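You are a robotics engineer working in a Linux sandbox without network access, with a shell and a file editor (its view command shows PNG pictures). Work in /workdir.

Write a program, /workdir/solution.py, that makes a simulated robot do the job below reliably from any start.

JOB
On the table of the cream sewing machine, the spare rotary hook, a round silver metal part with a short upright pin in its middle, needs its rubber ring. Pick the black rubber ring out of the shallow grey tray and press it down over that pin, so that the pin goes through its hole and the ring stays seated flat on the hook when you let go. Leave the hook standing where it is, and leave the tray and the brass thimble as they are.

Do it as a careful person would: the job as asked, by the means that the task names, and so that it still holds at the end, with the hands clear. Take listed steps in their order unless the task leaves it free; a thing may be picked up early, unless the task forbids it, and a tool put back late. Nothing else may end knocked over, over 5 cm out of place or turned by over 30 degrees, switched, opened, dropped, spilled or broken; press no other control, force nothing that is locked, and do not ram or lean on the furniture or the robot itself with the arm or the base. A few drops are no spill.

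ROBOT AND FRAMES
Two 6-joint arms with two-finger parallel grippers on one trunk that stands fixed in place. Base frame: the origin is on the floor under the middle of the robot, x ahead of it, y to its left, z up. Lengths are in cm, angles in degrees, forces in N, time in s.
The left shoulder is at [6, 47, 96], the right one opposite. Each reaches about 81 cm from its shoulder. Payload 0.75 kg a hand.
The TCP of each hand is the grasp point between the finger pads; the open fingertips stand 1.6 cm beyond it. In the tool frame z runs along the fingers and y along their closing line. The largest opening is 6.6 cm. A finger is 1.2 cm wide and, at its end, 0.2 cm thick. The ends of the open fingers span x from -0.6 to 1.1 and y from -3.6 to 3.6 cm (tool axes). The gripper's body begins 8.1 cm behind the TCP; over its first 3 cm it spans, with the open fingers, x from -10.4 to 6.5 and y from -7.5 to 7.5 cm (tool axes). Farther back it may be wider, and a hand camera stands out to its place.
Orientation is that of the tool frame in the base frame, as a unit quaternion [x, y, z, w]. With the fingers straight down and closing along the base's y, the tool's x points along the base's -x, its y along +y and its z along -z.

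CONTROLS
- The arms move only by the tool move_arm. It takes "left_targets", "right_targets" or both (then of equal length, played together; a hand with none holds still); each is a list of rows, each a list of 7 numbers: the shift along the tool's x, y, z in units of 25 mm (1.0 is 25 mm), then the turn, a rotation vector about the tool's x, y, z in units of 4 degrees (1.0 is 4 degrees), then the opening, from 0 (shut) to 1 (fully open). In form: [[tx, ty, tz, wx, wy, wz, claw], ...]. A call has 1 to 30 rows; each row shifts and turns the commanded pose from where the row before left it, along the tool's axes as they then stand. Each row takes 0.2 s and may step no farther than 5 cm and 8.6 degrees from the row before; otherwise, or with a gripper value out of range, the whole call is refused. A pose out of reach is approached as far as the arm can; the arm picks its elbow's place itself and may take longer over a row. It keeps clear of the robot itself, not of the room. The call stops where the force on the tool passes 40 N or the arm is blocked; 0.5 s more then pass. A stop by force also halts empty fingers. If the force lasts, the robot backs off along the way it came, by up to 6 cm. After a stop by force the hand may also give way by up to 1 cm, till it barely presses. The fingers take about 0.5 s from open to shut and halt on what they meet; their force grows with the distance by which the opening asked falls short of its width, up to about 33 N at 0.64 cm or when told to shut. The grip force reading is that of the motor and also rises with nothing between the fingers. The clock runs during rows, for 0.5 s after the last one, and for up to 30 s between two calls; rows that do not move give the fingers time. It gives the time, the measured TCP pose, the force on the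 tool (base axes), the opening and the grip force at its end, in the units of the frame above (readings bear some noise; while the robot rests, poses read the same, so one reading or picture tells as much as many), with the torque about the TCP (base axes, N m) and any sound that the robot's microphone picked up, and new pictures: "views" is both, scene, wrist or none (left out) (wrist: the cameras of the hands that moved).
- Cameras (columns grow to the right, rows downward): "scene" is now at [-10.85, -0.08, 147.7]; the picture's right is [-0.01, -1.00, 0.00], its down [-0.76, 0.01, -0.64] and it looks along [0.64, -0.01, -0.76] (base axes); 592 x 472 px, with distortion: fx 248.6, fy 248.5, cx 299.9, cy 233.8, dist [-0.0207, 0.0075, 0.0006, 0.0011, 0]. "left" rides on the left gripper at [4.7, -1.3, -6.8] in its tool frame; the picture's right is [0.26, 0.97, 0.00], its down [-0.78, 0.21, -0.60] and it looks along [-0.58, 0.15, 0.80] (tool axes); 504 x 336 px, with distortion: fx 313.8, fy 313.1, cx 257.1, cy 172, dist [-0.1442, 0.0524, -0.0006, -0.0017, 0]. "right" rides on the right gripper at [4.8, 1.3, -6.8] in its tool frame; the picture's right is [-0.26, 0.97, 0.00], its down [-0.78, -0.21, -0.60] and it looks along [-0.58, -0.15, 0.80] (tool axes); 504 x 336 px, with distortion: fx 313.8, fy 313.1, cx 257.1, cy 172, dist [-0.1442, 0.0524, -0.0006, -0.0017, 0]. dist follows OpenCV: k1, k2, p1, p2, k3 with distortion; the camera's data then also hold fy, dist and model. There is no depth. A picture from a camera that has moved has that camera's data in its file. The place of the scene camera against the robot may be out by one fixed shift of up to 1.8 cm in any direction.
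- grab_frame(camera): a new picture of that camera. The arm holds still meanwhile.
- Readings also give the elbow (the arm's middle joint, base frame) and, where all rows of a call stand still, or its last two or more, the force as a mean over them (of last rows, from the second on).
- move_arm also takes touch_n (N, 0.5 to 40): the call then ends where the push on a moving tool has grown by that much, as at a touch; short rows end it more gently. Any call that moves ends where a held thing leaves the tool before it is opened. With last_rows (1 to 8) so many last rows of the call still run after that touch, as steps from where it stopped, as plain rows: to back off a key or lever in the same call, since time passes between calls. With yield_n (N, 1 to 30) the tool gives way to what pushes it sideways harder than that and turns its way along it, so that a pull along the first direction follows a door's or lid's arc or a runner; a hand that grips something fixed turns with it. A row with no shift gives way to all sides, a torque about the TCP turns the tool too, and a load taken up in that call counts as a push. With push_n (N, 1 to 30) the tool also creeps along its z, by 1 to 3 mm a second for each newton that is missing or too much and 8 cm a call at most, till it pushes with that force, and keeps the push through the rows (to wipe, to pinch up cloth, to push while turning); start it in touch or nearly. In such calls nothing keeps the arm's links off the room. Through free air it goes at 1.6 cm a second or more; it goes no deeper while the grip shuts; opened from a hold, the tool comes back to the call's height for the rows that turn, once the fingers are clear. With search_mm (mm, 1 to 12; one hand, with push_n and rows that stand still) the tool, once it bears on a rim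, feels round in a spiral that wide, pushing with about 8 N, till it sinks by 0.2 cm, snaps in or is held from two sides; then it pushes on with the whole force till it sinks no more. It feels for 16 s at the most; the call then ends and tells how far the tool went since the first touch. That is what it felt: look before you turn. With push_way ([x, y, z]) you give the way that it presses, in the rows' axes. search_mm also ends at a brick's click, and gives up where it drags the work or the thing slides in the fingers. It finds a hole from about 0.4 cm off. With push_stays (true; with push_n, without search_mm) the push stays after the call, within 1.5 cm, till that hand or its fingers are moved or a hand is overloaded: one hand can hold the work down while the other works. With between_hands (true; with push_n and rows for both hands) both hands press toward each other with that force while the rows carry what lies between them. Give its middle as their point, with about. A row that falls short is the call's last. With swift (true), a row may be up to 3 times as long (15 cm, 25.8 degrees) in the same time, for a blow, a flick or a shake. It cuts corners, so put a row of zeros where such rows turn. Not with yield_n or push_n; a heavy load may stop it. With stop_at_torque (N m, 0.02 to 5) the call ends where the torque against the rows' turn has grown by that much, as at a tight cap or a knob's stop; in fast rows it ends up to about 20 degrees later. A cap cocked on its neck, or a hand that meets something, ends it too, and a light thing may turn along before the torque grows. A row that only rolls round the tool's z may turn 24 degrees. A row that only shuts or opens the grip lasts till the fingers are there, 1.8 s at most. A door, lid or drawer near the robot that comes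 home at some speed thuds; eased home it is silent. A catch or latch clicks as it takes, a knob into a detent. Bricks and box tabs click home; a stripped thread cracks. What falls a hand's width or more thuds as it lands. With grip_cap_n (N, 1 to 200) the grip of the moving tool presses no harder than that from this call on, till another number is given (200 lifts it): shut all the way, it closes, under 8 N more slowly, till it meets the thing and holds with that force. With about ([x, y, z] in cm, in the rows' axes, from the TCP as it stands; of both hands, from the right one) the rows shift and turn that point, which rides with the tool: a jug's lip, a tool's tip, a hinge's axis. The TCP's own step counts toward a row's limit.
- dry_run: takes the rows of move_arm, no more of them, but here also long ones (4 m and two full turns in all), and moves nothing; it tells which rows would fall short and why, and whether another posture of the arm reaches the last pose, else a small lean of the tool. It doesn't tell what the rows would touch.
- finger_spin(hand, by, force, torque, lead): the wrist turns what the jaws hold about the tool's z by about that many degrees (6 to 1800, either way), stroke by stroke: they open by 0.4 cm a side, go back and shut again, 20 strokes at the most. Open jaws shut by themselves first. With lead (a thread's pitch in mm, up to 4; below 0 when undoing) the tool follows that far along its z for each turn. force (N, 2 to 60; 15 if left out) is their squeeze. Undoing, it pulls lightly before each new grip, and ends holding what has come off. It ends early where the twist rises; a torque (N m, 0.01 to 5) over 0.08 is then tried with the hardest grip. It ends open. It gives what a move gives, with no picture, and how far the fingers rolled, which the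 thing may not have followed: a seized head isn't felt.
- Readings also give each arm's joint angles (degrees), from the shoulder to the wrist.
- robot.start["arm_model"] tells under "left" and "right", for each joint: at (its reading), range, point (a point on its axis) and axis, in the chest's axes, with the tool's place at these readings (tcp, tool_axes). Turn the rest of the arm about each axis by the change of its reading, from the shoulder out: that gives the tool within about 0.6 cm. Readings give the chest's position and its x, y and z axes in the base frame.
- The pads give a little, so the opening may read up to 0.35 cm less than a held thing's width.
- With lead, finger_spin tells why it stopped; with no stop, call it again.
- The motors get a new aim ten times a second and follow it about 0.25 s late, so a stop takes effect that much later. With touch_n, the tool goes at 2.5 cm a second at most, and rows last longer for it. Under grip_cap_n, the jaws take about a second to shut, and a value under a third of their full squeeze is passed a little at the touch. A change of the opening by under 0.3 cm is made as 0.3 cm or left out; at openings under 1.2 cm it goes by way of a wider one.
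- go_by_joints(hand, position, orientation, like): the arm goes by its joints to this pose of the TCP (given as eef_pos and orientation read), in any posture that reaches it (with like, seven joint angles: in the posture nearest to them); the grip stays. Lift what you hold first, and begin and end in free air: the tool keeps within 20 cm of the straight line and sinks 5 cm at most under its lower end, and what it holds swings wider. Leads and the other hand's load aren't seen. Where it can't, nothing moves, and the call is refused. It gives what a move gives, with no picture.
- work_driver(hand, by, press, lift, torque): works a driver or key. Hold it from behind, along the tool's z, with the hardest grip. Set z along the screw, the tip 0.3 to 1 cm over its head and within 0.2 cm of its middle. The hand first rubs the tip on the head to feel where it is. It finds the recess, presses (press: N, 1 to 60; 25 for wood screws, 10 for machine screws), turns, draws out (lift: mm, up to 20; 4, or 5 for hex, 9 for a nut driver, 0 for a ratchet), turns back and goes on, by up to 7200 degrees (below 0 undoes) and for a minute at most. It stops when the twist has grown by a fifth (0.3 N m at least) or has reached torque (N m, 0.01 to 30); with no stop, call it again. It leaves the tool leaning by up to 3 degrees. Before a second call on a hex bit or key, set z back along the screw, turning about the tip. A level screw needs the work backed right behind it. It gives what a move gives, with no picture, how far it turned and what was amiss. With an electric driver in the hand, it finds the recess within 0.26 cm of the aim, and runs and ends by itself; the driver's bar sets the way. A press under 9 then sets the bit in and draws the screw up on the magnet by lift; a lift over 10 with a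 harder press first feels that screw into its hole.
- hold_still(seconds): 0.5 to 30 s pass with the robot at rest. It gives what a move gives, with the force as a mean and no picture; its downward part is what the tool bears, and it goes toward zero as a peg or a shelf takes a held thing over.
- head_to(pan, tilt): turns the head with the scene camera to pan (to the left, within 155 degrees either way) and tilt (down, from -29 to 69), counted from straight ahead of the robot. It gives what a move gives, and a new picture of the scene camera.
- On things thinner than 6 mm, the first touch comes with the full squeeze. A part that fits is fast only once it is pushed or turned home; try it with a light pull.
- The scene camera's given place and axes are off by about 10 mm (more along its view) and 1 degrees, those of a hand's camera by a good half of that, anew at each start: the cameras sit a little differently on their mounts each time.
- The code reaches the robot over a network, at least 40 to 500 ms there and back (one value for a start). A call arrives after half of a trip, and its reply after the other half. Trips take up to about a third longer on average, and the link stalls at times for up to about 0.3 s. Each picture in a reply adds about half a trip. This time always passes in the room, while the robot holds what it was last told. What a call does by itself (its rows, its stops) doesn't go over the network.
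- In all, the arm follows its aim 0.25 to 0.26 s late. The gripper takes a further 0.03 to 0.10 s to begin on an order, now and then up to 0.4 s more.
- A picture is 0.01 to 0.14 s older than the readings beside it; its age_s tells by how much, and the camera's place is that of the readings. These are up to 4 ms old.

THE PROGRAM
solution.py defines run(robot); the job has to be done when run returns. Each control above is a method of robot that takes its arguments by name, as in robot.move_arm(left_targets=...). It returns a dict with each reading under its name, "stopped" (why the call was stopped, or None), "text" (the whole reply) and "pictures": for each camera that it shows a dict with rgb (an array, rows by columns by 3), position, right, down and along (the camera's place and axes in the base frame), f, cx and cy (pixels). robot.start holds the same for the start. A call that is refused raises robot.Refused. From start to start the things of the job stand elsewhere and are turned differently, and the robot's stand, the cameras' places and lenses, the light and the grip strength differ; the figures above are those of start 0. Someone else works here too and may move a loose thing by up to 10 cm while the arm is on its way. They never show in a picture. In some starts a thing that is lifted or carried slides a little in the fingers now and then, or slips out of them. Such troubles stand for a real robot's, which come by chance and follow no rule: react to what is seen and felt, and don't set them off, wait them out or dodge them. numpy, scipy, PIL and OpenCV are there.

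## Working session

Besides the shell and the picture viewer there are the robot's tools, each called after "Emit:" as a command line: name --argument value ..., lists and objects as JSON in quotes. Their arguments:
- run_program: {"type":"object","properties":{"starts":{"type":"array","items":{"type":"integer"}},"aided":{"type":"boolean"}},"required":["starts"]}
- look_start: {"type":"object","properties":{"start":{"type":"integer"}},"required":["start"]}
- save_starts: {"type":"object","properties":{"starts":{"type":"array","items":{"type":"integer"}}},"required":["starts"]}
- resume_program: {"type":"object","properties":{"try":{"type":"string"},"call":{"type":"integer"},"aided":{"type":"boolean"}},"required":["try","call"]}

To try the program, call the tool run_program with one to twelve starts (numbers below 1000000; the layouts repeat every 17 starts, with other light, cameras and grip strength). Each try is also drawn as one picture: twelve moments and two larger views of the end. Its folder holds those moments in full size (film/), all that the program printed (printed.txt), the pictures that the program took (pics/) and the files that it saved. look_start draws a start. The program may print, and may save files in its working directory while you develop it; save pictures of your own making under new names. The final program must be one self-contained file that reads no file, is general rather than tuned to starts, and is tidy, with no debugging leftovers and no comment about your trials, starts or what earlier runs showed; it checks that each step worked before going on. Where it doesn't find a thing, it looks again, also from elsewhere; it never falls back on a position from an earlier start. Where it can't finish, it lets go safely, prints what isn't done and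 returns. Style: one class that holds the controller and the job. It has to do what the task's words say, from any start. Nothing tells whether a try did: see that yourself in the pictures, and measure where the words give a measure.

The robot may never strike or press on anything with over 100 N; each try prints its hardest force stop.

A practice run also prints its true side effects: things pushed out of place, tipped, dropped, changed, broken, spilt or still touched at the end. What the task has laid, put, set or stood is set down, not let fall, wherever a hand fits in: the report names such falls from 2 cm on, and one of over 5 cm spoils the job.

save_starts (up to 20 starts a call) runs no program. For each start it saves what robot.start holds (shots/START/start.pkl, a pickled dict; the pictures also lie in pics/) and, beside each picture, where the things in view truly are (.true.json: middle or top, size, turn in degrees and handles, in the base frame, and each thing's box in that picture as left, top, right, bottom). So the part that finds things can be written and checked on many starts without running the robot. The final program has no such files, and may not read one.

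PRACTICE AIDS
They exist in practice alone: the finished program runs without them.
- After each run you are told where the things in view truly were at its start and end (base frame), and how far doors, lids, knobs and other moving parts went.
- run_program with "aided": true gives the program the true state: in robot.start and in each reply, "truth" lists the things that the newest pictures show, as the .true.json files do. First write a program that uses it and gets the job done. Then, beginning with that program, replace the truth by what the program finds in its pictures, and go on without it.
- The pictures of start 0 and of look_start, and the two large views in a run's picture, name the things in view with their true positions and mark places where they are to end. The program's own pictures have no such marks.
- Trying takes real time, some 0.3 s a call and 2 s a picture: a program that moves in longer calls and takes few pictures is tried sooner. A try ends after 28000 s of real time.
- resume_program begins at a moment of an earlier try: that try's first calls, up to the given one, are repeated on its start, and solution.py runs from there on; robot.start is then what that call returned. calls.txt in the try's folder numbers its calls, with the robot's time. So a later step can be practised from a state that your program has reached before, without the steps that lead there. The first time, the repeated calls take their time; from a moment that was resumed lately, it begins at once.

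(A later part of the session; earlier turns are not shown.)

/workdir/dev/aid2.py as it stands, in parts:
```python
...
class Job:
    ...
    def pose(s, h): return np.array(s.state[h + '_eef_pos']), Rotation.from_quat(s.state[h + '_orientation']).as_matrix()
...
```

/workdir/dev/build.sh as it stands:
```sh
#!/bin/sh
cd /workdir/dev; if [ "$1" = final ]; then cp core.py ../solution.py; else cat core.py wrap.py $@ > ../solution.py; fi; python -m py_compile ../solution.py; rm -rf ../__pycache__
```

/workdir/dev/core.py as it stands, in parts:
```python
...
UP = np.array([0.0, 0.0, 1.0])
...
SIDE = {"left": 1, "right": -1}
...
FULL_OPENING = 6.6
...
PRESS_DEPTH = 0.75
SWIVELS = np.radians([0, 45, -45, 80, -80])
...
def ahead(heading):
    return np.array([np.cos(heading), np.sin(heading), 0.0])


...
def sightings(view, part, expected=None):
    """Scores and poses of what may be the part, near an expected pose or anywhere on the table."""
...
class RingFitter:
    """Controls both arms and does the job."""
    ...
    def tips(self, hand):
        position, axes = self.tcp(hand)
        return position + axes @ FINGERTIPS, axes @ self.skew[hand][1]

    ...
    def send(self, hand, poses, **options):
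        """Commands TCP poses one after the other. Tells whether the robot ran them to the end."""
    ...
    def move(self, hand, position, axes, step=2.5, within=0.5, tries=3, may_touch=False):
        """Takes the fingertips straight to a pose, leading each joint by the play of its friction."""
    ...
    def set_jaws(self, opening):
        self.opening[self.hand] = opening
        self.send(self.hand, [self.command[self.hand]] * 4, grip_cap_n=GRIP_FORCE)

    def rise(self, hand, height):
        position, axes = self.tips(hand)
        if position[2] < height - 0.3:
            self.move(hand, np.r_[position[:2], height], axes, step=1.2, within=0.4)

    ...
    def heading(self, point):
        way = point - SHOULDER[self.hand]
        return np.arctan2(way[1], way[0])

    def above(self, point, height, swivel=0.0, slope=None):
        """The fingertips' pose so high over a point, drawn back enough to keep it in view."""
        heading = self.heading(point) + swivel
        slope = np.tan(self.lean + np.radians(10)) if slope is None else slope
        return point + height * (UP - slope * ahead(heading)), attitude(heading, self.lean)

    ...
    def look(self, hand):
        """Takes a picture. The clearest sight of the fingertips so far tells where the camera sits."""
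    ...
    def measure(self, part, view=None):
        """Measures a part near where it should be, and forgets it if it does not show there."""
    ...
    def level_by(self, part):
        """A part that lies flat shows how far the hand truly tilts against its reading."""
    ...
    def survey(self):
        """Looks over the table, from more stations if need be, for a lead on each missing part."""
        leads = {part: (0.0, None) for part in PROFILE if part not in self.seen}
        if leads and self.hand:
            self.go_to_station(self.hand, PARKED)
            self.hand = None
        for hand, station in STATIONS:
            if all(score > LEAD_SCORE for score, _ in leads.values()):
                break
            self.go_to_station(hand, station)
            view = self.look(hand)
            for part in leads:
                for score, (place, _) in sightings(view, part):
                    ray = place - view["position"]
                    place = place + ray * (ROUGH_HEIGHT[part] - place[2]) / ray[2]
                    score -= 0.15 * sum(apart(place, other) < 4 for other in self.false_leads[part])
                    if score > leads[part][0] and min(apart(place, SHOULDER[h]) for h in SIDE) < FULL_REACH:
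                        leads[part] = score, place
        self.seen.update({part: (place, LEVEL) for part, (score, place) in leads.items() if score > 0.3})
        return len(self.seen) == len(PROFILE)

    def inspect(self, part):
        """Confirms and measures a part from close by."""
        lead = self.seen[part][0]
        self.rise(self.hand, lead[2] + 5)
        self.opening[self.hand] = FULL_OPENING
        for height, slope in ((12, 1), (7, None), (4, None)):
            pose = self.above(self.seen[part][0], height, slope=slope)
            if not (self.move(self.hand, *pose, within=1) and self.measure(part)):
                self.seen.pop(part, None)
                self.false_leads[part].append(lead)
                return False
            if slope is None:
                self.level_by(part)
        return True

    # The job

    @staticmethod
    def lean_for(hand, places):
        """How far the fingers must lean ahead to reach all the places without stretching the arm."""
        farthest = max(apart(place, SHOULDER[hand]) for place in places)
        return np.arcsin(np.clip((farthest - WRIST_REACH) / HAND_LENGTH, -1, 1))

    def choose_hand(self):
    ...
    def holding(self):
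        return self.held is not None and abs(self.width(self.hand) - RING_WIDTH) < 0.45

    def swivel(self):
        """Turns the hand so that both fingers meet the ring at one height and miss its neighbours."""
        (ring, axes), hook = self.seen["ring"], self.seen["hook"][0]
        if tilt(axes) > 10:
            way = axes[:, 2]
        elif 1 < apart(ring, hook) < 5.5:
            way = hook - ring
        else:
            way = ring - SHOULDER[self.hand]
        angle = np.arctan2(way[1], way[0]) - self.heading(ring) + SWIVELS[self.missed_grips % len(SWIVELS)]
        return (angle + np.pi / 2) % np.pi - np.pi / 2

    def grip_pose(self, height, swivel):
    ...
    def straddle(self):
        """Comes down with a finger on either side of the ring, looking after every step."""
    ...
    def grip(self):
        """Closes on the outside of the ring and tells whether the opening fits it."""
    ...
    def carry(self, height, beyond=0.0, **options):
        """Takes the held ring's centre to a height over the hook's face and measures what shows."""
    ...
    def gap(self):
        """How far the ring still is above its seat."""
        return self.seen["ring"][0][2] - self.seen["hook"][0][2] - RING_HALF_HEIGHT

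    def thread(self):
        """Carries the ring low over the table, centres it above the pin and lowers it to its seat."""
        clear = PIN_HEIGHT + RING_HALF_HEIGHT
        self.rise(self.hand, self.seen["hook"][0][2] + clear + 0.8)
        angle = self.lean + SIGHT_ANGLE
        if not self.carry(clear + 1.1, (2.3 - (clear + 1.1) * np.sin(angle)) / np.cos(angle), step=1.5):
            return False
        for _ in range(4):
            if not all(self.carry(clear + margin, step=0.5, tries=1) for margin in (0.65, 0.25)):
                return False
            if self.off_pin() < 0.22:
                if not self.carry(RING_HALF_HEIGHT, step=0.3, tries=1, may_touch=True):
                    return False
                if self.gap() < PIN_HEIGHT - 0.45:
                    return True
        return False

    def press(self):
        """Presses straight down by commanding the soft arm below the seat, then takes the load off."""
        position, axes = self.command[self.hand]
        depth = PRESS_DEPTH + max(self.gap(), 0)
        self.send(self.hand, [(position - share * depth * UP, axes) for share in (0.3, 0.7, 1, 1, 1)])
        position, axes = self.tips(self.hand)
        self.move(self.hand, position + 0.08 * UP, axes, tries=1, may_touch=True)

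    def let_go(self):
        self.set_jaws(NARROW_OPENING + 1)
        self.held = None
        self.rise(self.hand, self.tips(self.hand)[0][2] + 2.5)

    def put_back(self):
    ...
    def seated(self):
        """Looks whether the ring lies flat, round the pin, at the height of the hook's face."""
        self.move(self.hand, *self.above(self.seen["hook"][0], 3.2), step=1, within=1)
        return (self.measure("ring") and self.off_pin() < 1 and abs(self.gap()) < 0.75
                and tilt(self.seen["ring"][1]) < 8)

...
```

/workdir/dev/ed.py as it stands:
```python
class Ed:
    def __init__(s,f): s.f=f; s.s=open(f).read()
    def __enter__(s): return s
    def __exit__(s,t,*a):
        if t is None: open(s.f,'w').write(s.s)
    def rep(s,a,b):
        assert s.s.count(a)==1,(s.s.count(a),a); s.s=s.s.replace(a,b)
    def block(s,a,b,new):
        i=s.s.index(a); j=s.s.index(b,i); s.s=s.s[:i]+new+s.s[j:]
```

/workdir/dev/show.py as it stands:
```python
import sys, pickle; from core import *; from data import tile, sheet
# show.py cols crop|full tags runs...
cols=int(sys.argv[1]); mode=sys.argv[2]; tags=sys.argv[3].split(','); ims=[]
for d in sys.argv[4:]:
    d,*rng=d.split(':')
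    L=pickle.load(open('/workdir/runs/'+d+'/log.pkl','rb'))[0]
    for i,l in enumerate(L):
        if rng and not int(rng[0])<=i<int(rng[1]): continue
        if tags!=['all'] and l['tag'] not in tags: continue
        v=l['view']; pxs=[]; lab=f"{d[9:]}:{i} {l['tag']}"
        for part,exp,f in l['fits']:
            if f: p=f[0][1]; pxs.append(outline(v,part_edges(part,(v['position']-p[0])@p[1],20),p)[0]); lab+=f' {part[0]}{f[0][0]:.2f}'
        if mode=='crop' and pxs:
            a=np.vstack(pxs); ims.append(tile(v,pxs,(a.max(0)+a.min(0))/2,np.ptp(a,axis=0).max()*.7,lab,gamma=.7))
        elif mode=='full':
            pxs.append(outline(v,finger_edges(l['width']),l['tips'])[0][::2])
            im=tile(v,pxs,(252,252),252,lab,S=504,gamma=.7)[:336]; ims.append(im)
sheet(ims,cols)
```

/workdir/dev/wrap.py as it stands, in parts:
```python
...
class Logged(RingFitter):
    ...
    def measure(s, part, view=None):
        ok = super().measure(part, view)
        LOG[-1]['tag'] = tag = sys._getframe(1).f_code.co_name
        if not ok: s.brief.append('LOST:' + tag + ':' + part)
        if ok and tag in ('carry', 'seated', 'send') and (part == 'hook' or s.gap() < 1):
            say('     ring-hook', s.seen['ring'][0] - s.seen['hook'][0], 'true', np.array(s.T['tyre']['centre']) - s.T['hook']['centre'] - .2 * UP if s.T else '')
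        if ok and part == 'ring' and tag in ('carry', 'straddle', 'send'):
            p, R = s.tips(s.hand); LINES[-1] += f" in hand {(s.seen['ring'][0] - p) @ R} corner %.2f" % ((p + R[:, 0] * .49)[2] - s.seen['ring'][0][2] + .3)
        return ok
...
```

```bash
cd /workdir/runs && grep -v "^     \(ring\|hook\) " 015_start11/trace.txt | cut -c1-330 | sed -n '9,22p'; echo; grep -n "stopped" 015_start12/trace.txt | cut -c1-400; echo; tail -22 015_start8/trace.txt | cut -c1-220
```

```text
33.1 l straddle [50.05  5.75 75.72] err [-0.03  0.12 -0.03] lag [ 0.2  0.3  0.1  0.1 -0.6 -0. ] F 22 4 w 4.4  | ring [50.9, 5.0, 73.7] 0 hook [42.5, 2.7]
36.0 l straddle [50.27  5.   74.51] err [-0.16 -0.07 -0.06] lag [ 0.1  0.4 -0.1  0.6 -0.4  0.1] F 27 4 w 4.4  | ring [50.9, 5.0, 73.7] 0 hook [42.5, 2.7]
38.8 l straddle [50.83  4.91 73.72] err [ 0.16  0.12 -0.05] lag [ 0.   0.4 -0.2  0.3 -0.2 -0. ] F 24 5 w 4.4  | ring [50.9, 5.0, 73.7] 0 hook [42.5, 2.7]
42.0 l grip.set_jaws [50.83  4.91 73.72]  lag [ 0.   0.4 -0.2  0.3 -0.2 -0. ] F 14 5 w 3.0  
44.4 l thread.rise [51.    4.89 77.19] err [ 0.17 -0.01  0.06] lag [-0. -0. -0. -0.  0.  0.] F 9 -0 w 0.48 stopped in row 6 (left hand): the held thing left the tool; the commanded pose is now the measured one 
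47.6 l thread.carry.bring [43.35  1.94 77.76] err [ 0.29 -0.26  0.52] lag [ 0.1 -1.5  0.2  0.4  0.  -0.2] F 25 -6 w 0.0  
49.1 l thread.carry.bring [43.33  1.93 77.73] err [ 0.27 -0.28  0.49] lag [0.1 0.8 0.2 0.2 0.2 0.1] F 7 5 w 0.0  
50.7 l thread.carry.bring [43.    2.26 76.98] err [-0.06  0.05 -0.25] lag [0.2 0.5 0.2 0.1 0.2 0.3] F 13 3 w 0.0  | ring [50.0, 4.7, 73.7] 0 hook [42.5, 2.7]
ATTEMPT the ring could not be brought over the pin left 15.404800987172653
52.9 l put_back.let_go.set_jaws [42.99  2.26 76.98]  lag [0.2 0.5 0.3 0.3 0.2 0.1] F 13 3 w 5.36  
55.0 l put_back.let_go.rise [42.82  2.32 79.18] err [-0.18  0.05 -0.3 ] lag [ 0.1 -1.5 -0.5  0.   0.5  0.3] F 9 -9 w 5.36  
57.0 l survey.go_to_station.rise [42.85  2.29 80.49] err [ 0.03 -0.03 -0.11] lag [ 0.1 -1.8 -0.2 -0.   0.4  0.3] F 8 -8 w 5.36  
61.6 l survey.go_to_station [28.39 31.96 97.99] err [ 0.01  0.06 -0.01] lag [ 0.2 -0.  -0.1 -0.2  0.7  0.1] F 15 2 w 6.56  
63.8 l survey.go_to_station [31.24 24.44 96.13] err [-0.03  0.19  0.13] lag [ 0.4  1.7 -1.4 -0.2  0.6  0.3] F 15 -4 w 6.56  | ring [50.0, 4.7, 73.7] 0 hook [42.5, 2.7]

45:80.5 r thread.rise [53.   -4.33 76.95] err [ 0.21  0.09 -0.13] lag [ 0. -0. -0.  0.  0. -0.] F 18 0 w 0.0 stopped in row 4 (right hand): the held thing left the tool; the commanded pose is now the measured one 

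     ring-hook [-0.03  0.02  1.9 ] true [-0.1  0.   2.1]
58.4 l thread.carry.bring [38.33 16.03 74.68] err [ 0.23  0.04 -0.03] lag [-0.1  0.5 -0.4  1.  -0.4 -0.4] F 14 5 w 2.94  | ring [38.1, 15.6, 75.1] 6 hook [38.0, 15.4]
     ring 0.81 (other 0.25) [38.25 16.1  74.86] [ 4.9 -5.3]
     ring-hook [0.25 0.02 0.23] true [0.1 0.2 0.5] in hand [ 0.08 -0.01 -0.19] corner 0.03
60.4 l press [38.56 15.81 74.51]  lag [-0.   1.2 -0.4  1.  -0.3 -0.4] F 19 12 w 2.94  | ring [38.3, 15.4, 74.9] 0 hook [38.2, 15.2]
     ring 0.89 (other 0.37) [38.43 15.92 74.76] [ 1.5 -1.2]
     ring-hook [ 0.43 -0.16  0.13] true [0.1 0.2 0.3] in hand [ 0.11 -0.01 -0.28] corner -0.06
62.2 l press [38.61 15.8  74.65] err [ 0.05 -0.01  0.06] lag [-0.  -1.4 -0.2  0.7 -0.2 -0.5] F 10 -8 w 2.94  | ring [38.3, 15.4, 75.1] 0 hook [38.3, 15.3]
     ring 0.88 (other 0.23) [38.47 15.91 74.91] [ 1.8 -0.3]
     ring-hook [ 0.47 -0.17  0.28] true [0.  0.1 0.5] in hand [ 0.12 -0.02 -0.3 ] corner -0.07
64.2 l let_go.set_jaws [38.67 15.85 74.65]  lag [ 0.  -1.4 -0.3  0.9 -0.1 -0.5] F 7 -7 w 5.35  | ring [38.3, 15.4, 74.9] 0 hook [38.3, 15.3]
     ring 0.90 (other 0.36) [38.49 15.93 74.71] [ 1.6 -0.6]
     ring-hook [ 0.49 -0.15  0.08] true [0.  0.1 0.3] in hand [ 0.17 -0.07 -0.1 ] corner 0.13
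66.5 l let_go.rise [38.85 15.7  77.22] err [ 0.18 -0.15  0.07] lag [ 0.1 -1.4 -0.5  0.8  0.1 -0.4] F 10 -10 w 5.35  | ring [38.3, 15.4, 74.9] 0 hook [38.3, 15.3]
     ring 0.89 (other 0.29) [38.52 16.01 74.79] [0.8 0. ]
     ring-hook [ 0.52 -0.07  0.16] true [0.  0.1 0.3] in hand [ 0.98 -0.03  2.27] corner 2.62
69.0 l seated [37.   17.03 77.71] err [-0.08  0.07 -0.12] lag [ 0.1 -1.4  0.2  1.1  0.3 -0.8] F 17 -7 w 5.35  | ring [38.3, 15.4, 74.9] 0 hook [38.3, 15.3]
     ring 0.82 (other 0.00) [38.22 15.75 74.75] [ 1.7 -1.3]
     ring-hook [ 0.22 -0.33  0.12] true [0.  0.1 0.3]
ATTEMPT None left 11.662437443272927
71.4 l go_to_station.rise [36.9  17.08 80.58] err [-0.1   0.04 -0.02] lag [ 0.1 -1.3 -0.5  1.1 -0.  -1.2] F 10 -9 w 5.35  
74.8 l go_to_station [28.26 31.64 97.85] err [-0.12 -0.26 -0.15] lag [-0.1 -0.5 -0.7  0.2  0.4 -0. ] F 8 -7 w 6.61  
```

```bash
cd /workdir/runs && head -24 015_start6/trace.txt | cut -c1-220; for s in 2 3 4 6 7 8 11 12; do echo $s; grep -B3 -A9 " press " 015_start$s/trace.txt | grep "|" | sed 's/lag \[[^]]*\]//; s/err \[[^]]*\]//' | cut -c1-150; done
```

```text
3.6 l survey.go_to_station [31.43 24.43 95.86] err [ 0.16  0.18 -0.14] lag [ 0.1 -1.   0.2 -0.1  0.   0.1] F 12 0 w 6.61  | ring [46.8, 0.0, 73.7] 0 hook [36.7, 4.3]
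     ring 0.67 (other 0.22) [48.16  1.93 72.46] [1.4 1.2]
     hook 0.45 (other 0.44) [47.9   2.3  72.83] [1.9 6. ]
10.2 r survey.go_to_station [ 31.33 -24.33  96.07] err [ 0.06 -0.08  0.07] lag [ 0.  -0.8  0.4 -0.4 -0.2  0.1] F 16 3 w 6.61  | ring [46.8, 0.0, 73.7] 0 hook [36.7, 4.3]
     ring 0.65 (other 0.32) [46.58 -0.74 72.94] [-3.6  1.7]
     hook 0.43 (other 0.43) [ 43.08 -46.25  69.32] [ 0.2 -0.8]
15.2 l survey.go_to_station [22.99 17.45 96.19] err [-0.01 -0.11  0.19] lag [ 0.1  0.5 -0.2  0.3  0.1 -0.2] F 13 -4 w 6.61  | ring [46.8, 0.0, 73.7] 0 hook [36.7, 4.3]
     ring 0.68 (other 0.33) [48.13  2.93 72.57] [-0.8 -1.5]
     hook 0.80 (other 0.45) [36.86  7.06 75.03] [-1.4 -0.5]
20.2 r choose_hand.go_to_station [ 28.3  -32.    97.94] err [-0.08 -0.1  -0.06] lag [ 0.2 -0.5  0.3 -0.5 -0.   0.5] F 13 2 w 6.61  
23.0 l inspect [29.66 16.34 86.71] err [-0.1  -0.02  0.11] lag [-0.   0.7  0.2  0.2 -0.2 -0. ] F 8 7 w 6.61  | ring [46.8, 0.0, 73.7] 0 hook [36.7, 4.3]
     hook 0.42 (other 0.35) [37.47  5.43 73.59] [-0.6  1.7]
ATTEMPT the hook could not be made out from close by left 11.835120894774352
27.0 l survey.go_to_station [28.18 31.86 97.75] err [-0.21 -0.04 -0.25] lag [-0.1 -0.4 -0.9 -0.4  0.7 -0.2] F 9 -9 w 6.61  
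29.0 l survey.go_to_station [31.58 24.05 96.1 ] err [ 0.32 -0.2   0.1 ] lag [ 0.2  0.5 -0.4 -0.2  0.4  0.1] F 15 -5 w 6.61  | ring [46.8, 0.0, 73.7] 0 hook [36.7, 4.3]
     hook 0.43 (other 0.43) [47.96  2.09 72.6 ] [-1.   3.3]
33.0 r survey.go_to_station [ 31.29 -24.31  96.26] err [ 0.02 -0.06  0.26] lag [ 0.3  1.  -0.6 -0.5 -0.2  0.2] F 13 -3 w 6.61  | ring [46.8, 0.0, 73.7] 0 hook [36.7, 4.3]
     hook 0.47 (other 0.46) [46.4  -1.1  73.34] [-3.8  1.8]
37.1 l survey.go_to_station [22.93 17.72 96.12] err [-0.07  0.17  0.12] lag [ 0.2  0.7 -0.4  0.3  0.2 -0. ] F 15 -5 w 6.61  | ring [46.8, 0.0, 73.7] 0 hook [36.7, 4.3]
     hook 0.80 (other 0.49) [36.62  7.27 75.36] [-0.7 -2.4]
41.0 r choose_hand.go_to_station [ 28.55 -31.81  97.89] err [ 0.17  0.1  -0.11] lag [ 0.2 -0.9  0.5 -0.6  0.2  0.4] F 13 1 w 6.61  
43.8 l inspect [29.76 16.34 86.67] err [ 0.04 -0.08  0.07] lag [-0.1  0.6  0.5  0.2 -0.4 -0. ] F 7 6 w 6.61  | ring [46.8, 0.0, 73.7] 0 hook [36.7, 4.3]
     hook 0.43 (other 0.34) [37.3   5.62 73.91] [ 0.2 -0.2]
47.7 l inspect [35.7   8.01 80.89] err [ 0.09  0.15 -0.01] lag [ 0.2  0.6 -0.4  0.2 -0.  -0.2] F 16 1 w 6.61  | ring [46.8, 0.0, 73.7] 0 hook [36.7, 4.3]
2
64.5 l thread.carry.bring [39.49 21.55 74.81]   F 8 7 w 2.96  | ring [39.5, 20.9, 75.1] 8 hook [39.6, 20.9]
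67.1 l press [39.6  21.51 74.57]   F 22 18 w 2.96  | ring [39.5, 20.9, 74.9] 0 hook [39.6, 20.8]
69.6 l press [39.6  21.57 74.6 ]   F 11 -8 w 2.96  | ring [39.6, 20.9, 74.9] 0 hook [39.7, 20.9]
73.2 l let_go.set_jaws [39.6  21.57 74.6 ]   F 3 -1 w 5.38  | ring [39.6, 20.9, 74.9] 0 hook [39.7, 20.9]
76.2 l let_go.rise [39.48 21.68 77.03]   F 10 -9 w 5.38  | ring [39.6, 20.9, 74.9] 0 hook [39.7, 20.9]
79.0 l seated [39.57 21.41 78.01]   F 20 2 w 5.38  | ring [39.6, 20.9, 74.9] 0 hook [39.7, 20.9]
3
66.5 l thread.carry.bring [31.55 14.51 74.85]   F 6 6 w 2.98  | ring [31.2, 14.8, 74.9] 2 hook [31.2, 14.8]
69.4 l press [31.66 14.32 74.73]   F 16 16 w 3.0  | ring [31.4, 14.7, 74.9] 0 hook [31.3, 14.7]
72.0 l press [31.72 14.25 74.97]   F 11 -8 w 2.98  | ring [31.4, 14.6, 75.2] 0 hook [31.3, 14.6]
74.9 l let_go.set_jaws [31.72 14.25 74.97]   F 11 -7 w 5.4  | ring [31.4, 14.6, 74.9] 0 hook [31.3, 14.6]
78.2 l let_go.rise [31.7  14.22 77.56]   F 13 -9 w 5.4  | ring [31.4, 14.6, 74.9] 0 hook [31.3, 14.6]
81.3 l seated [30.19 15.65 77.81]   F 16 -9 w 5.4  | ring [31.4, 14.6, 74.9] 0 hook [31.3, 14.6]
4
55.3 l thread.carry.bring [37.19 15.31 74.66]   F 7 4 w 2.99  | ring [37.3, 15.0, 75.0] 1 hook [37.3, 14.9]
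57.5 l press [37.39 15.15 74.48]   F 17 14 w 2.99  | ring [37.5, 14.8, 74.9] 0 hook [37.5, 14.8]
59.5 l press [37.46 15.2  74.57]   F 10 -9 w 2.99  | ring [37.6, 14.9, 75.0] 0 hook [37.6, 14.8]
61.6 l let_go.set_jaws [37.45 15.13 74.64]   F 12 -8 w 5.39  | ring [37.6, 14.9, 74.9] 0 hook [37.6, 14.8]
64.2 l let_go.rise [37.3  15.23 77.  ]   F 10 -10 w 5.39  | ring [37.6, 14.9, 74.9] 0 hook [37.6, 14.8]
66.6 l seated [36.49 16.05 78.05]   F 16 -9 w 5.39  | ring [37.6, 14.9, 74.9] 0 hook [37.6, 14.8]
6
85.2 l thread.carry.bring [36.85  5.13 74.65]   F 15 6 w 2.96  | ring [36.7, 4.5, 75.0] 0 hook [36.7, 4.4]
87.3 l press [37.08  4.85 74.47]   F 19 11 w 2.96  | ring [36.9, 4.2, 74.9] 0 hook [36.8, 4.2]
89.3 l press [36.97  4.97 74.55]   F 10 -10 w 2.96  | ring [36.8, 4.4, 75.0] 0 hook [36.9, 4.2]
91.4 l let_go.set_jaws [37.01  4.96 74.65]   F 9 -8 w 5.37  | ring [36.8, 4.4, 74.9] 0 hook [36.9, 4.2]
93.9 l let_go.rise [36.92  5.05 77.19]   F 10 -9 w 5.37  | ring [36.8, 4.4, 74.9] 0 hook [36.9, 4.2]
96.3 l seated [35.82  6.48 77.52]   F 20 -6 w 5.37  | ring [36.8, 4.4, 74.9] 0 hook [36.9, 4.2]
7
63.0 l thread.carry.bring [33.73 20.2  75.  ]   F 14 7 w 2.94  | ring [33.8, 19.6, 75.0] 1 hook [33.7, 19.7]
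65.3 l press [33.93 20.01 74.79]   F 23 17 w 2.94  | ring [33.9, 19.5, 74.9] 0 hook [33.9, 19.6]
67.3 l press [34.05 20.02 74.94]   F 11 -10 w 2.94  | ring [34.1, 19.5, 75.1] 0 hook [33.9, 19.5]
69.5 l let_go.set_jaws [34.06 20.03 74.93]   F 10 -10 w 5.45  | ring [34.1, 19.5, 74.9] 0 hook [33.9, 19.5]
72.2 l let_go.rise [34.18 19.94 77.49]   F 10 -10 w 5.45  | ring [34.1, 19.5, 74.9] 0 hook [33.9, 19.5]
74.7 l seated [33.08 20.94 78.22]   F 18 -9 w 5.45  | ring [34.1, 19.5, 74.9] 0 hook [33.9, 19.5]
8
58.4 l thread.carry.bring [38.33 16.03 74.68]   F 14 5 w 2.94  | ring [38.1, 15.6, 75.1] 6 hook [38.0, 15.4]
60.4 l press [38.56 15.81 74.51]   F 19 12 w 2.94  | ring [38.3, 15.4, 74.9] 0 hook [38.2, 15.2]
62.2 l press [38.61 15.8  74.65]   F 10 -8 w 2.94  | ring [38.3, 15.4, 75.1] 0 hook [38.3, 15.3]
64.2 l let_go.set_jaws [38.67 15.85 74.65]   F 7 -7 w 5.35  | ring [38.3, 15.4, 74.9] 0 hook [38.3, 15.3]
66.5 l let_go.rise [38.85 15.7  77.22]   F 10 -10 w 5.35  | ring [38.3, 15.4, 74.9] 0 hook [38.3, 15.3]
69.0 l seated [37.   17.03 77.71]   F 17 -7 w 5.35  | ring [38.3, 15.4, 74.9] 0 hook [38.3, 15.3]
11
116.0 l thread.carry.bring [42.48  2.46 74.89]   F 20 7 w 2.98  | ring [42.6, 2.8, 74.9] 0 hook [42.5, 2.8]
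118.5 l press [42.72  2.23 74.87]   F 22 13 w 2.98  | ring [42.8, 2.6, 74.9] 0 hook [42.7, 2.6]
120.8 l press [42.75  2.21 74.9 ]   F 5 -5 w 2.98  | ring [42.8, 2.5, 74.9] 0 hook [42.7, 2.6]
123.3 l let_go.set_jaws [42.8   2.25 74.92]   F 6 -4 w 5.4  | ring [42.3, 2.3, 74.9] 0 hook [42.4, 2.4]
126.1 l let_go.rise [42.87  2.33 77.23]   F 10 -9 w 5.4  | ring [42.3, 2.3, 74.9] 0 hook [42.4, 2.4]
129.0 l seated [41.5   3.39 78.51]   F 24 -6 w 5.4  | ring [42.3, 2.3, 74.9] 0 hook [42.4, 2.4]
12
153.3 r thread.carry.bring [31.15 -2.14 75.33]   F 8 6 w 2.96  | ring [31.6, -2.8, 75.1] 11 hook [31.5, -2.8]
155.2 r press [31.27 -1.9  75.07]   F 14 14 w 2.96  | ring [31.8, -2.6, 74.9] 0 hook [31.7, -2.6]
157.0 r press [31.32 -2.06 75.16]   F 20 -11 w 2.96  | ring [31.8, -2.7, 74.9] 0 hook [31.7, -2.6]
159.0 r let_go.set_jaws [31.15 -2.15 75.08]   F 18 -9 w 5.34  | ring [31.8, -2.8, 74.9] 0 hook [31.7, -2.6]
161.4 r let_go.rise [31.16 -2.14 77.73]   F 12 -8 w 5.34  | ring [31.8, -2.8, 74.9] 0 hook [31.7, -2.6]
164.3 r seated [29.63 -4.82 78.09]   F 19 -10 w 5.34  | ring [31.8, -2.8, 74.9] 0 hook [31.7, -2.6]
```

```bash
cd /workdir/runs && for s in 11 12; do grep -B3 -A3 "grip.set_jaws" 015_start$s/trace.txt | cut -c1-200; done; grep -A1 " inspect " 015_*/trace.txt | grep "  hook " | awk '{print $1,$3,$5}' | sed 's/.trace.txt-//' | tr '\n' ' '; cd ../dev; python show.py 3 full inspect 015_start6
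```

```text
     ring 0.85 (other 0.14) [50.56  4.89 73.95] [ 0.6 -0.2] in hand [-0.12  0.12  0.62] corner 0.74
38.8 l straddle [50.83  4.91 73.72] err [ 0.16  0.12 -0.05] lag [ 0.   0.4 -0.2  0.3 -0.2 -0. ] F 24 5 w 4.4  | ring [50.9, 5.0, 73.7] 0 hook [42.5, 2.7]
     ring 0.81 (other 0.15) [50.57  4.88 73.92] [ 0.3 -0.3] in hand [ 0.11 -0.2  -0.24] corner -0.03
42.0 l grip.set_jaws [50.83  4.91 73.72]  lag [ 0.   0.4 -0.2  0.3 -0.2 -0. ] F 14 5 w 3.0  
44.4 l thread.rise [51.    4.89 77.19] err [ 0.17 -0.01  0.06] lag [-0. -0. -0. -0.  0.  0.] F 9 -0 w 0.48 stopped in row 6 (left hand): the held thing left the tool; the commanded pose is now the mea
47.6 l thread.carry.bring [43.35  1.94 77.76] err [ 0.29 -0.26  0.52] lag [ 0.1 -1.5  0.2  0.4  0.  -0.2] F 25 -6 w 0.0  
49.1 l thread.carry.bring [43.33  1.93 77.73] err [ 0.27 -0.28  0.49] lag [0.1 0.8 0.2 0.2 0.2 0.1] F 7 5 w 0.0  
--
     ring 0.88 (other 0.14) [49.66  4.61 73.98] [ 0.2 -0.7] in hand [-0.33  0.01  0.59] corner 0.67
97.0 l straddle [49.91  4.45 73.7 ] err [ 0.14 -0.06 -0.1 ] lag [-0.   0.7 -0.2  0.5 -0.1 -0.4] F 25 5 w 4.28  | ring [50.0, 4.7, 73.7] 0 hook [42.5, 2.7]
     ring 0.87 (other 0.25) [49.65  4.57 73.93] [ 0.3 -0.3] in hand [ 0.2  -0.09 -0.29] corner -0.05
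100.1 l grip.set_jaws [49.94  4.42 73.7 ]  lag [-0.   0.6 -0.   0.5 -0.2 -0.4] F 25 6 w 2.98  
102.3 l thread.rise [49.99  4.33 77.46] err [ 0.05 -0.09  0.28] lag [-0.  -1.8 -0.3  0.   0.1 -0.2] F 9 -8 w 2.98  
105.4 l thread.carry.bring [43.22  1.88 77.37] err [0.32 0.03 0.12] lag [ 0.2 -1.6  0.3  0.5  0.1 -0.3] F 17 -8 w 2.98  | ring [43.3, 2.2, 77.3] 1 hook [42.5, 2.7]
     ring 0.80 (other 0.40) [43.04  2.04 77.58] [-0.7  0. ] in hand [ 0.18 -0.03 -0.26] corner -0.03
     ring 0.81 (other 0.01) [52.59 -4.57 73.95] [ 0.1 -0.2] in hand [-0.09 -0.09  0.78] corner 0.84
75.4 r straddle [52.67 -4.37 73.84] err [-0.07  0.06  0.01] lag [-0.2  0.5 -0.4 -0.   0.  -0.1] F 30 5 w 4.41  | ring [53.0, -5.0, 73.7] 0 hook [31.5, -2.9]
     ring 0.83 (other 0.11) [52.55 -4.59 73.99] [0.4 0.1] in hand [ 0.17 -0.08 -0.23] corner -0.02
77.9 r grip.set_jaws [52.79 -4.42 73.85]  lag [-0.   0.4 -0.1 -0.2 -0.1  0.4] F 24 5 w 3.0  
80.5 r thread.rise [53.   -4.33 76.95] err [ 0.21  0.09 -0.13] lag [ 0. -0. -0.  0.  0. -0.] F 18 0 w 0.0 stopped in row 4 (right hand): the held thing left the tool; the commanded pose is now the mea
86.5 r thread.carry.bring [31.52 -1.43 77.71] err [0.01 0.1  0.48] lag [ 0.1 -1.1  0.1  0.9 -0.3 -0.8] F 22 -7 w 0.0  | ring [52.9, -4.6, 73.7] 0 hook [31.5, -2.9]
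ATTEMPT the ring could not be brought over the pin right 20.24365755781969
--
     ring 0.81 (other 0.06) [52.38 -4.22 74.03] [0.6 0.4] in hand [0.05 0.   0.66] corner 0.76
129.7 r straddle [52.46 -4.13 73.84] err [-0.07 -0.06 -0.06] lag [-0.2  1.3 -1.  -0.1  0.3 -0.3] F 29 6 w 4.29  | ring [52.9, -4.6, 73.7] 0 hook [31.5, -2.9]
     ring 0.81 (other 0.10) [52.4  -4.21 73.99] [0.8 0.3] in hand [ 0.04 -0.02 -0.18] corner -0.02
132.1 r grip.set_jaws [52.54 -4.06 73.86]  lag [-0.2  1.3 -1.  -0.2  0.6 -0.1] F 24 6 w 2.96  
134.1 r thread.rise [52.75 -4.17 77.46] err [ 0.21 -0.1   0.25] lag [ 0.  -1.8 -0.5  0.  -0.1 -0.1] F 10 -9 w 2.96  
140.1 r thread.carry.bring [31.34 -1.87 77.31] err [-0.   -0.18 -0.07] lag [ 0.1 -1.2  0.   0.8  0.1 -0.7] F 16 -8 w 2.96  | ring [31.8, -2.5, 77.1] 1 hook [31.5, -2.9]
     ring 0.95 (other 0.20) [31.26 -1.97 77.44] [-0.3  0.7] in hand [ 0.07  0.02 -0.17] corner -0.00
015_start11 0.73 0.14) 015_start11 0.85 0.00) 015_start11 0.77 0.37) 015_start11 0.70 0.00) 015_start11 0.83 0.47) 015_start11 0.85 0.48) 015_start12 0.49 0.00) 015_start12 0.63 0.28) 015_start12 0.63 0.34) 015_start12 0.52 0.33) 015_start12 0.59 0.18) 015_start12 0.64 0.27) 015_start2 0.77 0.21) 015_start2 0.77 0.00) 015_start2 0.75 0.30) 015_start3 0.76 0.26) 015_start3 0.87 0.26) 015_start3 0.83 0.37) 015_start4 0.78 0.00) 015_start4 0.77 0.26) 015_start4 0.82 0.20) 015_start6 0.42 0.35) 015_start6 0.43 0.34) 015_start6 0.73 0.40) 015_start6 0.76 0.33) 015_start7 0.75 0.24) 015_start7 0.80 0.10) 015_start7 0.79 0.00) 015_start8 0.71 0.32) 015_start8 0.79 0.26) 015_start8 0.78 0.12) 
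```

View /tmp/a.png

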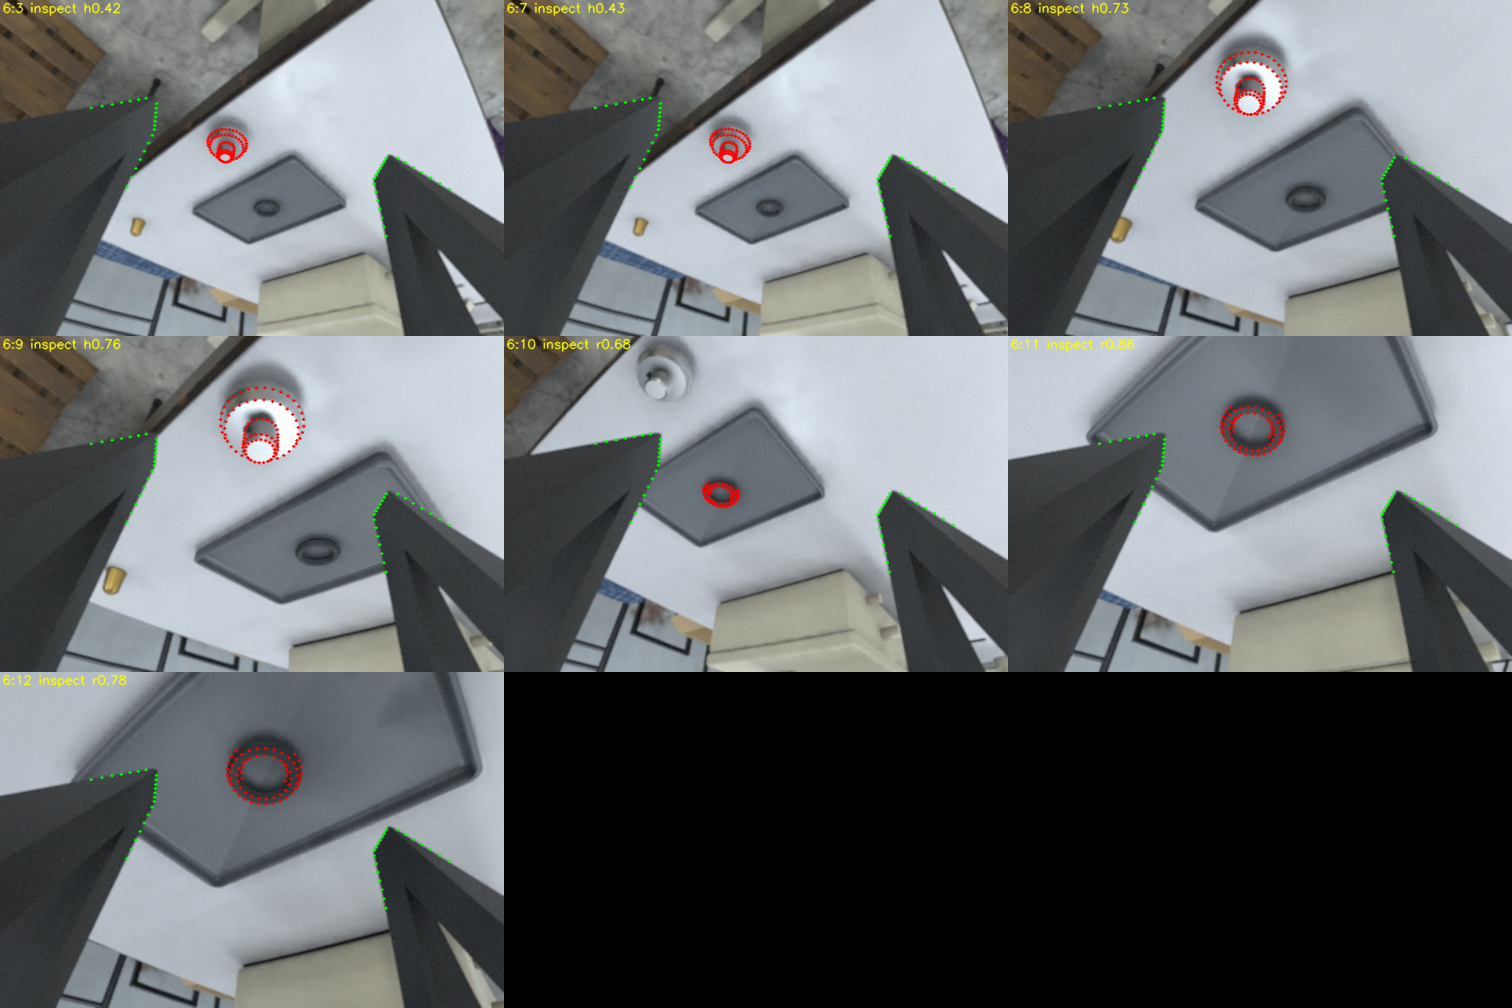

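```bash
cd /workdir/dev && cat > e2.py <<'E'
from ed import Ed
with Ed('core.py') as e:
    e.block('    def inspect(self','    # The job','''    def look_down_at(self, part, height, slope=None):
        """Measures a part from so high above; if it does not show, looks again from one side."""
        expected = self.seen.pop(part)
        for swivel in SIDE[self.hand] * SWIVELS[:2]:
            if self.move(self.hand, *self.above(expected[0], height, swivel, slope), within=1):
                self.seen[part] = expected
                if self.measure(part):
                    return True
        return False

    def inspect(self, part):
        """Confirms and measures a part from ever closer."""
        lead = self.seen[part][0]
        self.rise(self.hand, lead[2] + 5)
        self.opening[self.hand] = FULL_OPENING
        for height, slope in ((12, 1), (7, None), (4, None)):
            if not self.look_down_at(part, height, slope):
                self.false_leads[part].append(lead)
                return False
            if slope is None:
                self.level_by(part)
        return True

''')
    e.rep('''            for part in leads:
                for score''','''            for part in leads:
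                doubtful = self.false_leads[part]
                if part == "hook":
                    # From afar the ring passes for a faint hook.
                    doubtful = doubtful + [pose[0] for score, pose in sightings(view, "ring") if score > 0.5]
                for score''')
    e.rep('''for other in self.false_leads[part])''','''for other in doubtful)''')
    e.rep('''[pose[0] for score, pose in sightings(view, "ring") if score > 0.5]''','''[pose[0] for score, pose in sightings(view, "ring")[:1] if score > 0.5]''')
    e.rep('''        angle = np.arctan2(way[1], way[0]) - self.heading(ring) + SWIVELS[self.missed_grips % len(SWIVELS)]
''','''        angle = np.arctan2(way[1], way[0]) - self.heading(ring)
        angle += SIDE[self.hand] * SWIVELS[self.missed_grips % len(SWIVELS)]
''')
    e.rep('''        if not self.carry(clear + 1.1, (2.3 - (clear + 1.1) * np.sin(angle)) / np.cos(angle), step=1.5):
''','''        out_of_sight_line = (2.3 - (clear + 1.1) * np.sin(angle)) / np.cos(angle)
        if not (self.holding() and self.carry(clear + 1.1, out_of_sight_line, step=1.5)):
''')
    e.block('    def press(self','    def let_go','''    def press(self):
        """Presses by commanding the soft arm below the seat, then takes the load off again."""
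        position, axes = self.command[self.hand]
        # The arm gives way outward, so the command runs a little inward.
        push = -(PRESS_DEPTH + max(self.gap(), 0)) * (UP + ahead(self.heading(position)) / 3)
        self.send(self.hand, [(position + share * push, axes) for share in (0.3, 0.7, 1, 1, 1)])
        position, axes = self.tips(self.hand)
        for relief in (0.08, 0.18, 0.3):
            self.move(self.hand, position + relief * UP, axes, tries=1, may_touch=True)
            if self.tips(self.hand)[0][2] > position[2] + 0.06:
                break

''')
    e.rep('''        self.move(self.hand, *self.above(self.seen["hook"][0], 3.2), step=1, within=1)
        return (self.measure("ring") and''','''        return (self.look_down_at("ring", 3) and''')
with Ed('wrap.py') as e:
    e.rep("tag = sys._getframe(1).f_code.co_name\n","tag = sys._getframe(1 + (sys._getframe(1).f_code.co_name == 'look_down_at')).f_code.co_name\n")
E
python e2.py && cat > snap.py <<'E'

def _seated(s):
    ok = RingFitter.seated(s)
    h = s.hand; s.lean = max(0, s.lean_for(h, [s.seen['ring'][0]]))
    s.set_jaws(4.4)
    for hh in (1.5, .8):
        s.move(h, *s.above(s.seen['ring'][0], hh, slope=.2), step=.5, tries=1); s.measure('ring')
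    s.set_jaws(2.2)
    s.move(h, *s.above(s.seen['ring'][0], .3, slope=0), step=.3, tries=1, may_touch=True)
    p, R = s.command[h]; d = -(UP + ahead(s.heading(p)) / 3)
    for k in (1, 2, 2.8):
        s.send(h, [(p + (k - x) * d, R) for x in (.6, .3, 0, 0, 0)]); s.look(h); print(LINES[-1][:230]); print([l for l in s.state['text'].split('\n') if 'sound' in l.lower() or 'click' in l.lower()])
    s.rise(h, s.tips(h)[0][2] + 3); s.set_jaws(4.4); s.measure('ring')
    if s.straddle() and s.grip():
        s.rise(h, s.tips(h)[0][2] + .8); s.look(h); print(LINES[-1][:230], s.T['hook'])
        s.let_go()
    return True
Logged.seated = _seated
E
./build.sh snap.py
```

```text
(no output)
```

Emit:
run_program --starts '[7]' --aided true

```text
start 7: the program ran to its end; ended at 116 s after 72 calls; force stops 1, the hardest at 54 N; side effects: none; picture: runs/016_start7/film.png
truly, at the start (base frame, cm): new winder tyre middle [49.0, 20.8, 73.7], turned -90.0 degrees; new rotary hook middle [33.7, 19.7, 74.4], turned 155.0 degrees; new thimble middle [42.0, 4.8, 74.0], turned -90.0 degrees; label tray middle [49.0, 20.8, 73.5], turned 0.0 degrees
truly, at the end (base frame, cm): new winder tyre middle [33.9, 19.1, 74.9], turned -115.0 degrees; new rotary hook middle [33.9, 19.3, 74.4], turned 154.0 degrees; label tray middle [49.2, 21.3, 73.5], turned -1.0 degrees; new thimble middle [42.0, 4.8, 74.0], turned -90.0 degrees
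truly, parts that move: coverstitch machine looper cover turns from 0 (shut) to 85 (open) degrees: 0 at the start, 0 to 0 on the way, 0 at the end
87.1 l _seated [34.21 19.86 75.41]  lag [ 0.3  0.9  0.7  1.2 -0.8 -0.8] F 16 16 w 2.31  | ring [34.1, 19.3, 74.9] 0 hook [34.0, 19.4]
[]
89.0 l _seated [34.27 19.83 75.37]  lag [ 0.2  2.3  0.9  1.6 -1.6 -1. ] F 39 38 w 2.31  | ring [34.2, 19.3, 74.9] 0 hook [34.1, 19.4]
[]
90.2 l _seated [34.31 19.78 75.39]  lag [-0. -0. -0.  0.  0.  0.] F 3 2 w 2.31 stopped in row 2 (left hand): the force on the tool passed its limit at 54 N (the readings are from after the stop); the commanded pose is now the meas
[]
106.9 l _seated.rise [33.8  19.74 75.67] err [-0.07  0.02 -0.06] lag [ 0.1 -1.8 -0.3 -0.3 -0.1  0.5] F 11 -11 w 2.84  | ring [33.9, 19.2, 75.7] 0 hook [33.9, 19.3] {'name': 'new rotary hook', 'centre': [33.9, 19.3, 74.4], 'size': [3.4, 3.4, 2.8], 'yaw': 154.0, 'tilt': 0, 'foot_top_z': [73.0, 75.8]}
Done: the ring is seated on the hook.
left mount 0.95 0 Fmax 39 STOP:stopped in row 2 (left ha [None]
```

```bash
cd /workdir/runs && grep -A1 -E " straddle|grip.set|thread.rise| press|let_go" 016_start7/trace.txt | cut -c1-200 | head -40; cd ../dev; python - <<'E'
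import pickle
L=pickle.load(open('/workdir/runs/016_start7/log.pkl','rb'))[0]
for l in L[:20]: print(l['t'],l['tag'],l['T']['tray']['centre'],l['T']['hook']['centre'])
E
```

```text
34.2 l straddle [48.31 21.53 75.71] err [ 0.05 -0.07  0.07] lag [ 0.3  0.2 -0.2  0.4 -0.7 -0.2] F 18 5 w 4.39  | ring [49.0, 20.8, 73.7] 0 hook [33.7, 19.7]
     ring 0.84 (other 0.17) [48.66 21.38 74.05] [ 3.8 -1.8] in hand [-0.37  0.07  1.66] corner 1.96
36.8 l straddle [48.44 21.45 74.53] err [-0.13  0.01 -0.03] lag [ 0.1  0.2 -0.4  0.7  0.1 -0.4] F 21 3 w 4.39  | ring [49.0, 20.8, 73.7] 0 hook [33.7, 19.7]
     ring 0.81 (other 0.10) [48.7  21.33 74.02] [ 2.1 -0.4] in hand [-0.29  0.02  0.51] corner 0.81
39.5 l straddle [49.08 21.3  73.83] err [ 0.38 -0.03  0.11] lag [ 0.   0.2 -0.1  0.7 -0.3 -0.2] F 11 6 w 4.39  | ring [49.0, 20.8, 73.7] 0 hook [33.7, 19.7]
     ring 0.74 (other 0.23) [48.76 21.3  74.07] [ 3.4 -1.6] in hand [ 0.28 -0.17 -0.24] corner 0.06
41.9 l straddle [48.75 21.51 73.65] err [-0.01  0.21 -0.12] lag [ 0.3  0.2  0.4  0.7  0.3 -0. ] F 6 3 w 4.39  | ring [49.0, 20.8, 73.7] 0 hook [33.7, 19.7]
     ring 0.75 (other 0.06) [48.78 21.33 74.01] [ 2.1 -1.4] in hand [-0.11 -0.14 -0.36] corner -0.06
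44.8 l grip.set_jaws [48.64 21.41 73.63]  lag [ 0.1  0.2  0.4  0.6  0.2 -0.1] F 4 4 w 2.94  
47.3 l thread.rise [48.72 21.4  77.41] err [ 0.08 -0.01  0.11] lag [ 0.2 -2.5 -0.1  0.4 -0.1  0.1] F 10 -10 w 2.94  
51.8 l thread.carry.bring [34.39 19.75 77.25] err [0.25 0.07 0.02] lag [ 0.3 -2.   0.6  0.9 -0.2 -0.5] F 19 -7 w 2.94  | ring [34.6, 19.0, 77.3] 0 hook [33.7, 19.7]
--
63.6 l press [33.85 20.3  74.75]  lag [ 0.2  1.1  0.8  1.2 -1.1 -0.6] F 21 21 w 2.9  | ring [33.9, 19.5, 74.9] 1 hook [33.8, 19.7]
     ring 0.70 (other 0.00) [33.87 20.25 75.18] [ 1.9 -1.1]
--
65.7 l press [33.93 20.23 74.86] err [ 0.07 -0.06  0.03] lag [ 0.1 -2.   0.4  0.8  0.  -0.4] F 14 -10 w 2.9  | ring [34.0, 19.5, 75.0] 1 hook [33.9, 19.6]
     ring 0.73 (other 0.00) [33.92 20.19 75.33] [ 2.7 -0.1]
--
67.9 l let_go.set_jaws [33.92 20.23 74.87]  lag [ 0.2 -2.   0.4  0.6  0.1 -0.2] F 14 -9 w 5.38  | ring [34.0, 19.5, 74.9] 0 hook [33.9, 19.6]
     ring 0.81 (other 0.01) [33.93 20.19 75.2 ] [ 1.4 -1.3]
--
70.5 l let_go.rise [33.95 20.29 77.3 ] err [ 0.02  0.06 -0.07] lag [ 0.1 -1.9 -0.4  0.9  0.4 -0.3] F 10 -10 w 5.38  | ring [34.0, 19.5, 74.9] 0 hook [33.9, 19.6]
     ring 0.77 (other 0.10) [33.82 20.16 75.22] [-0.  -0.9]
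--
105.5 l _seated.grip.set_jaws [33.87 19.72 74.93]  lag [-0.   0.7 -0.3  0.2 -0.1  0. ] F 16 5 w 2.84  
106.9 l _seated.rise [33.8  19.74 75.67] err [-0.07  0.02 -0.06] lag [ 0.1 -1.8 -0.3 -0.3 -0.1  0.5] F 11 -11 w 2.84  | ring [33.9, 19.2, 75.7] 0 hook [33.9, 19.3]
108.7 l _seated.let_go.set_jaws [33.91 19.66 75.93]  lag [ 0.1 -1.4 -0.2 -0.3 -0.2  0.5] F 11 -8 w 5.45  
110.8 l _seated.let_go.rise [33.94 19.65 78.44] err [ 0.03 -0.01  0.02] lag [ 0.1 -1.6 -0.3 -0.3 -0.   0.4] F 10 -10 w 5.45  
ATTEMPT None left 0.0
3.6 attempt [49.0, 20.8, 73.5] [33.7, 19.7, 74.4]
15.1 inspect [49.0, 20.8, 73.5] [33.7, 19.7, 74.4]
18.9 inspect [49.0, 20.8, 73.5] [33.7, 19.7, 74.4]
21.6 inspect [49.0, 20.8, 73.5] [33.7, 19.7, 74.4]
25.3 inspect [49.0, 20.8, 73.5] [33.7, 19.7, 74.4]
29.1 inspect [49.0, 20.8, 73.5] [33.7, 19.7, 74.4]
31.7 inspect [49.0, 20.8, 73.5] [33.7, 19.7, 74.4]
34.2 straddle [49.0, 20.8, 73.5] [33.7, 19.7, 74.4]
36.8 straddle [49.0, 20.8, 73.5] [33.7, 19.7, 74.4]
39.5 straddle [49.0, 20.8, 73.5] [33.7, 19.7, 74.4]
41.9 straddle [49.0, 20.8, 73.5] [33.7, 19.7, 74.4]
51.8 carry [49.2, 21.3, 73.5] [33.7, 19.7, 74.4]
54.9 carry [49.2, 21.3, 73.5] [33.7, 19.7, 74.4]
57.4 carry [49.2, 21.3, 73.5] [33.7, 19.7, 74.4]
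61.4 carry [49.2, 21.3, 73.5] [33.7, 19.6, 74.4]
63.6 send [49.2, 21.3, 73.5] [33.8, 19.7, 74.4]
65.7 send [49.2, 21.3, 73.5] [33.9, 19.6, 74.4]
67.9 send [49.2, 21.3, 73.5] [33.9, 19.6, 74.4]
70.5 send [49.2, 21.3, 73.5] [33.9, 19.6, 74.4]
73.2 seated [49.2, 21.3, 73.5] [33.9, 19.6, 74.4]
```

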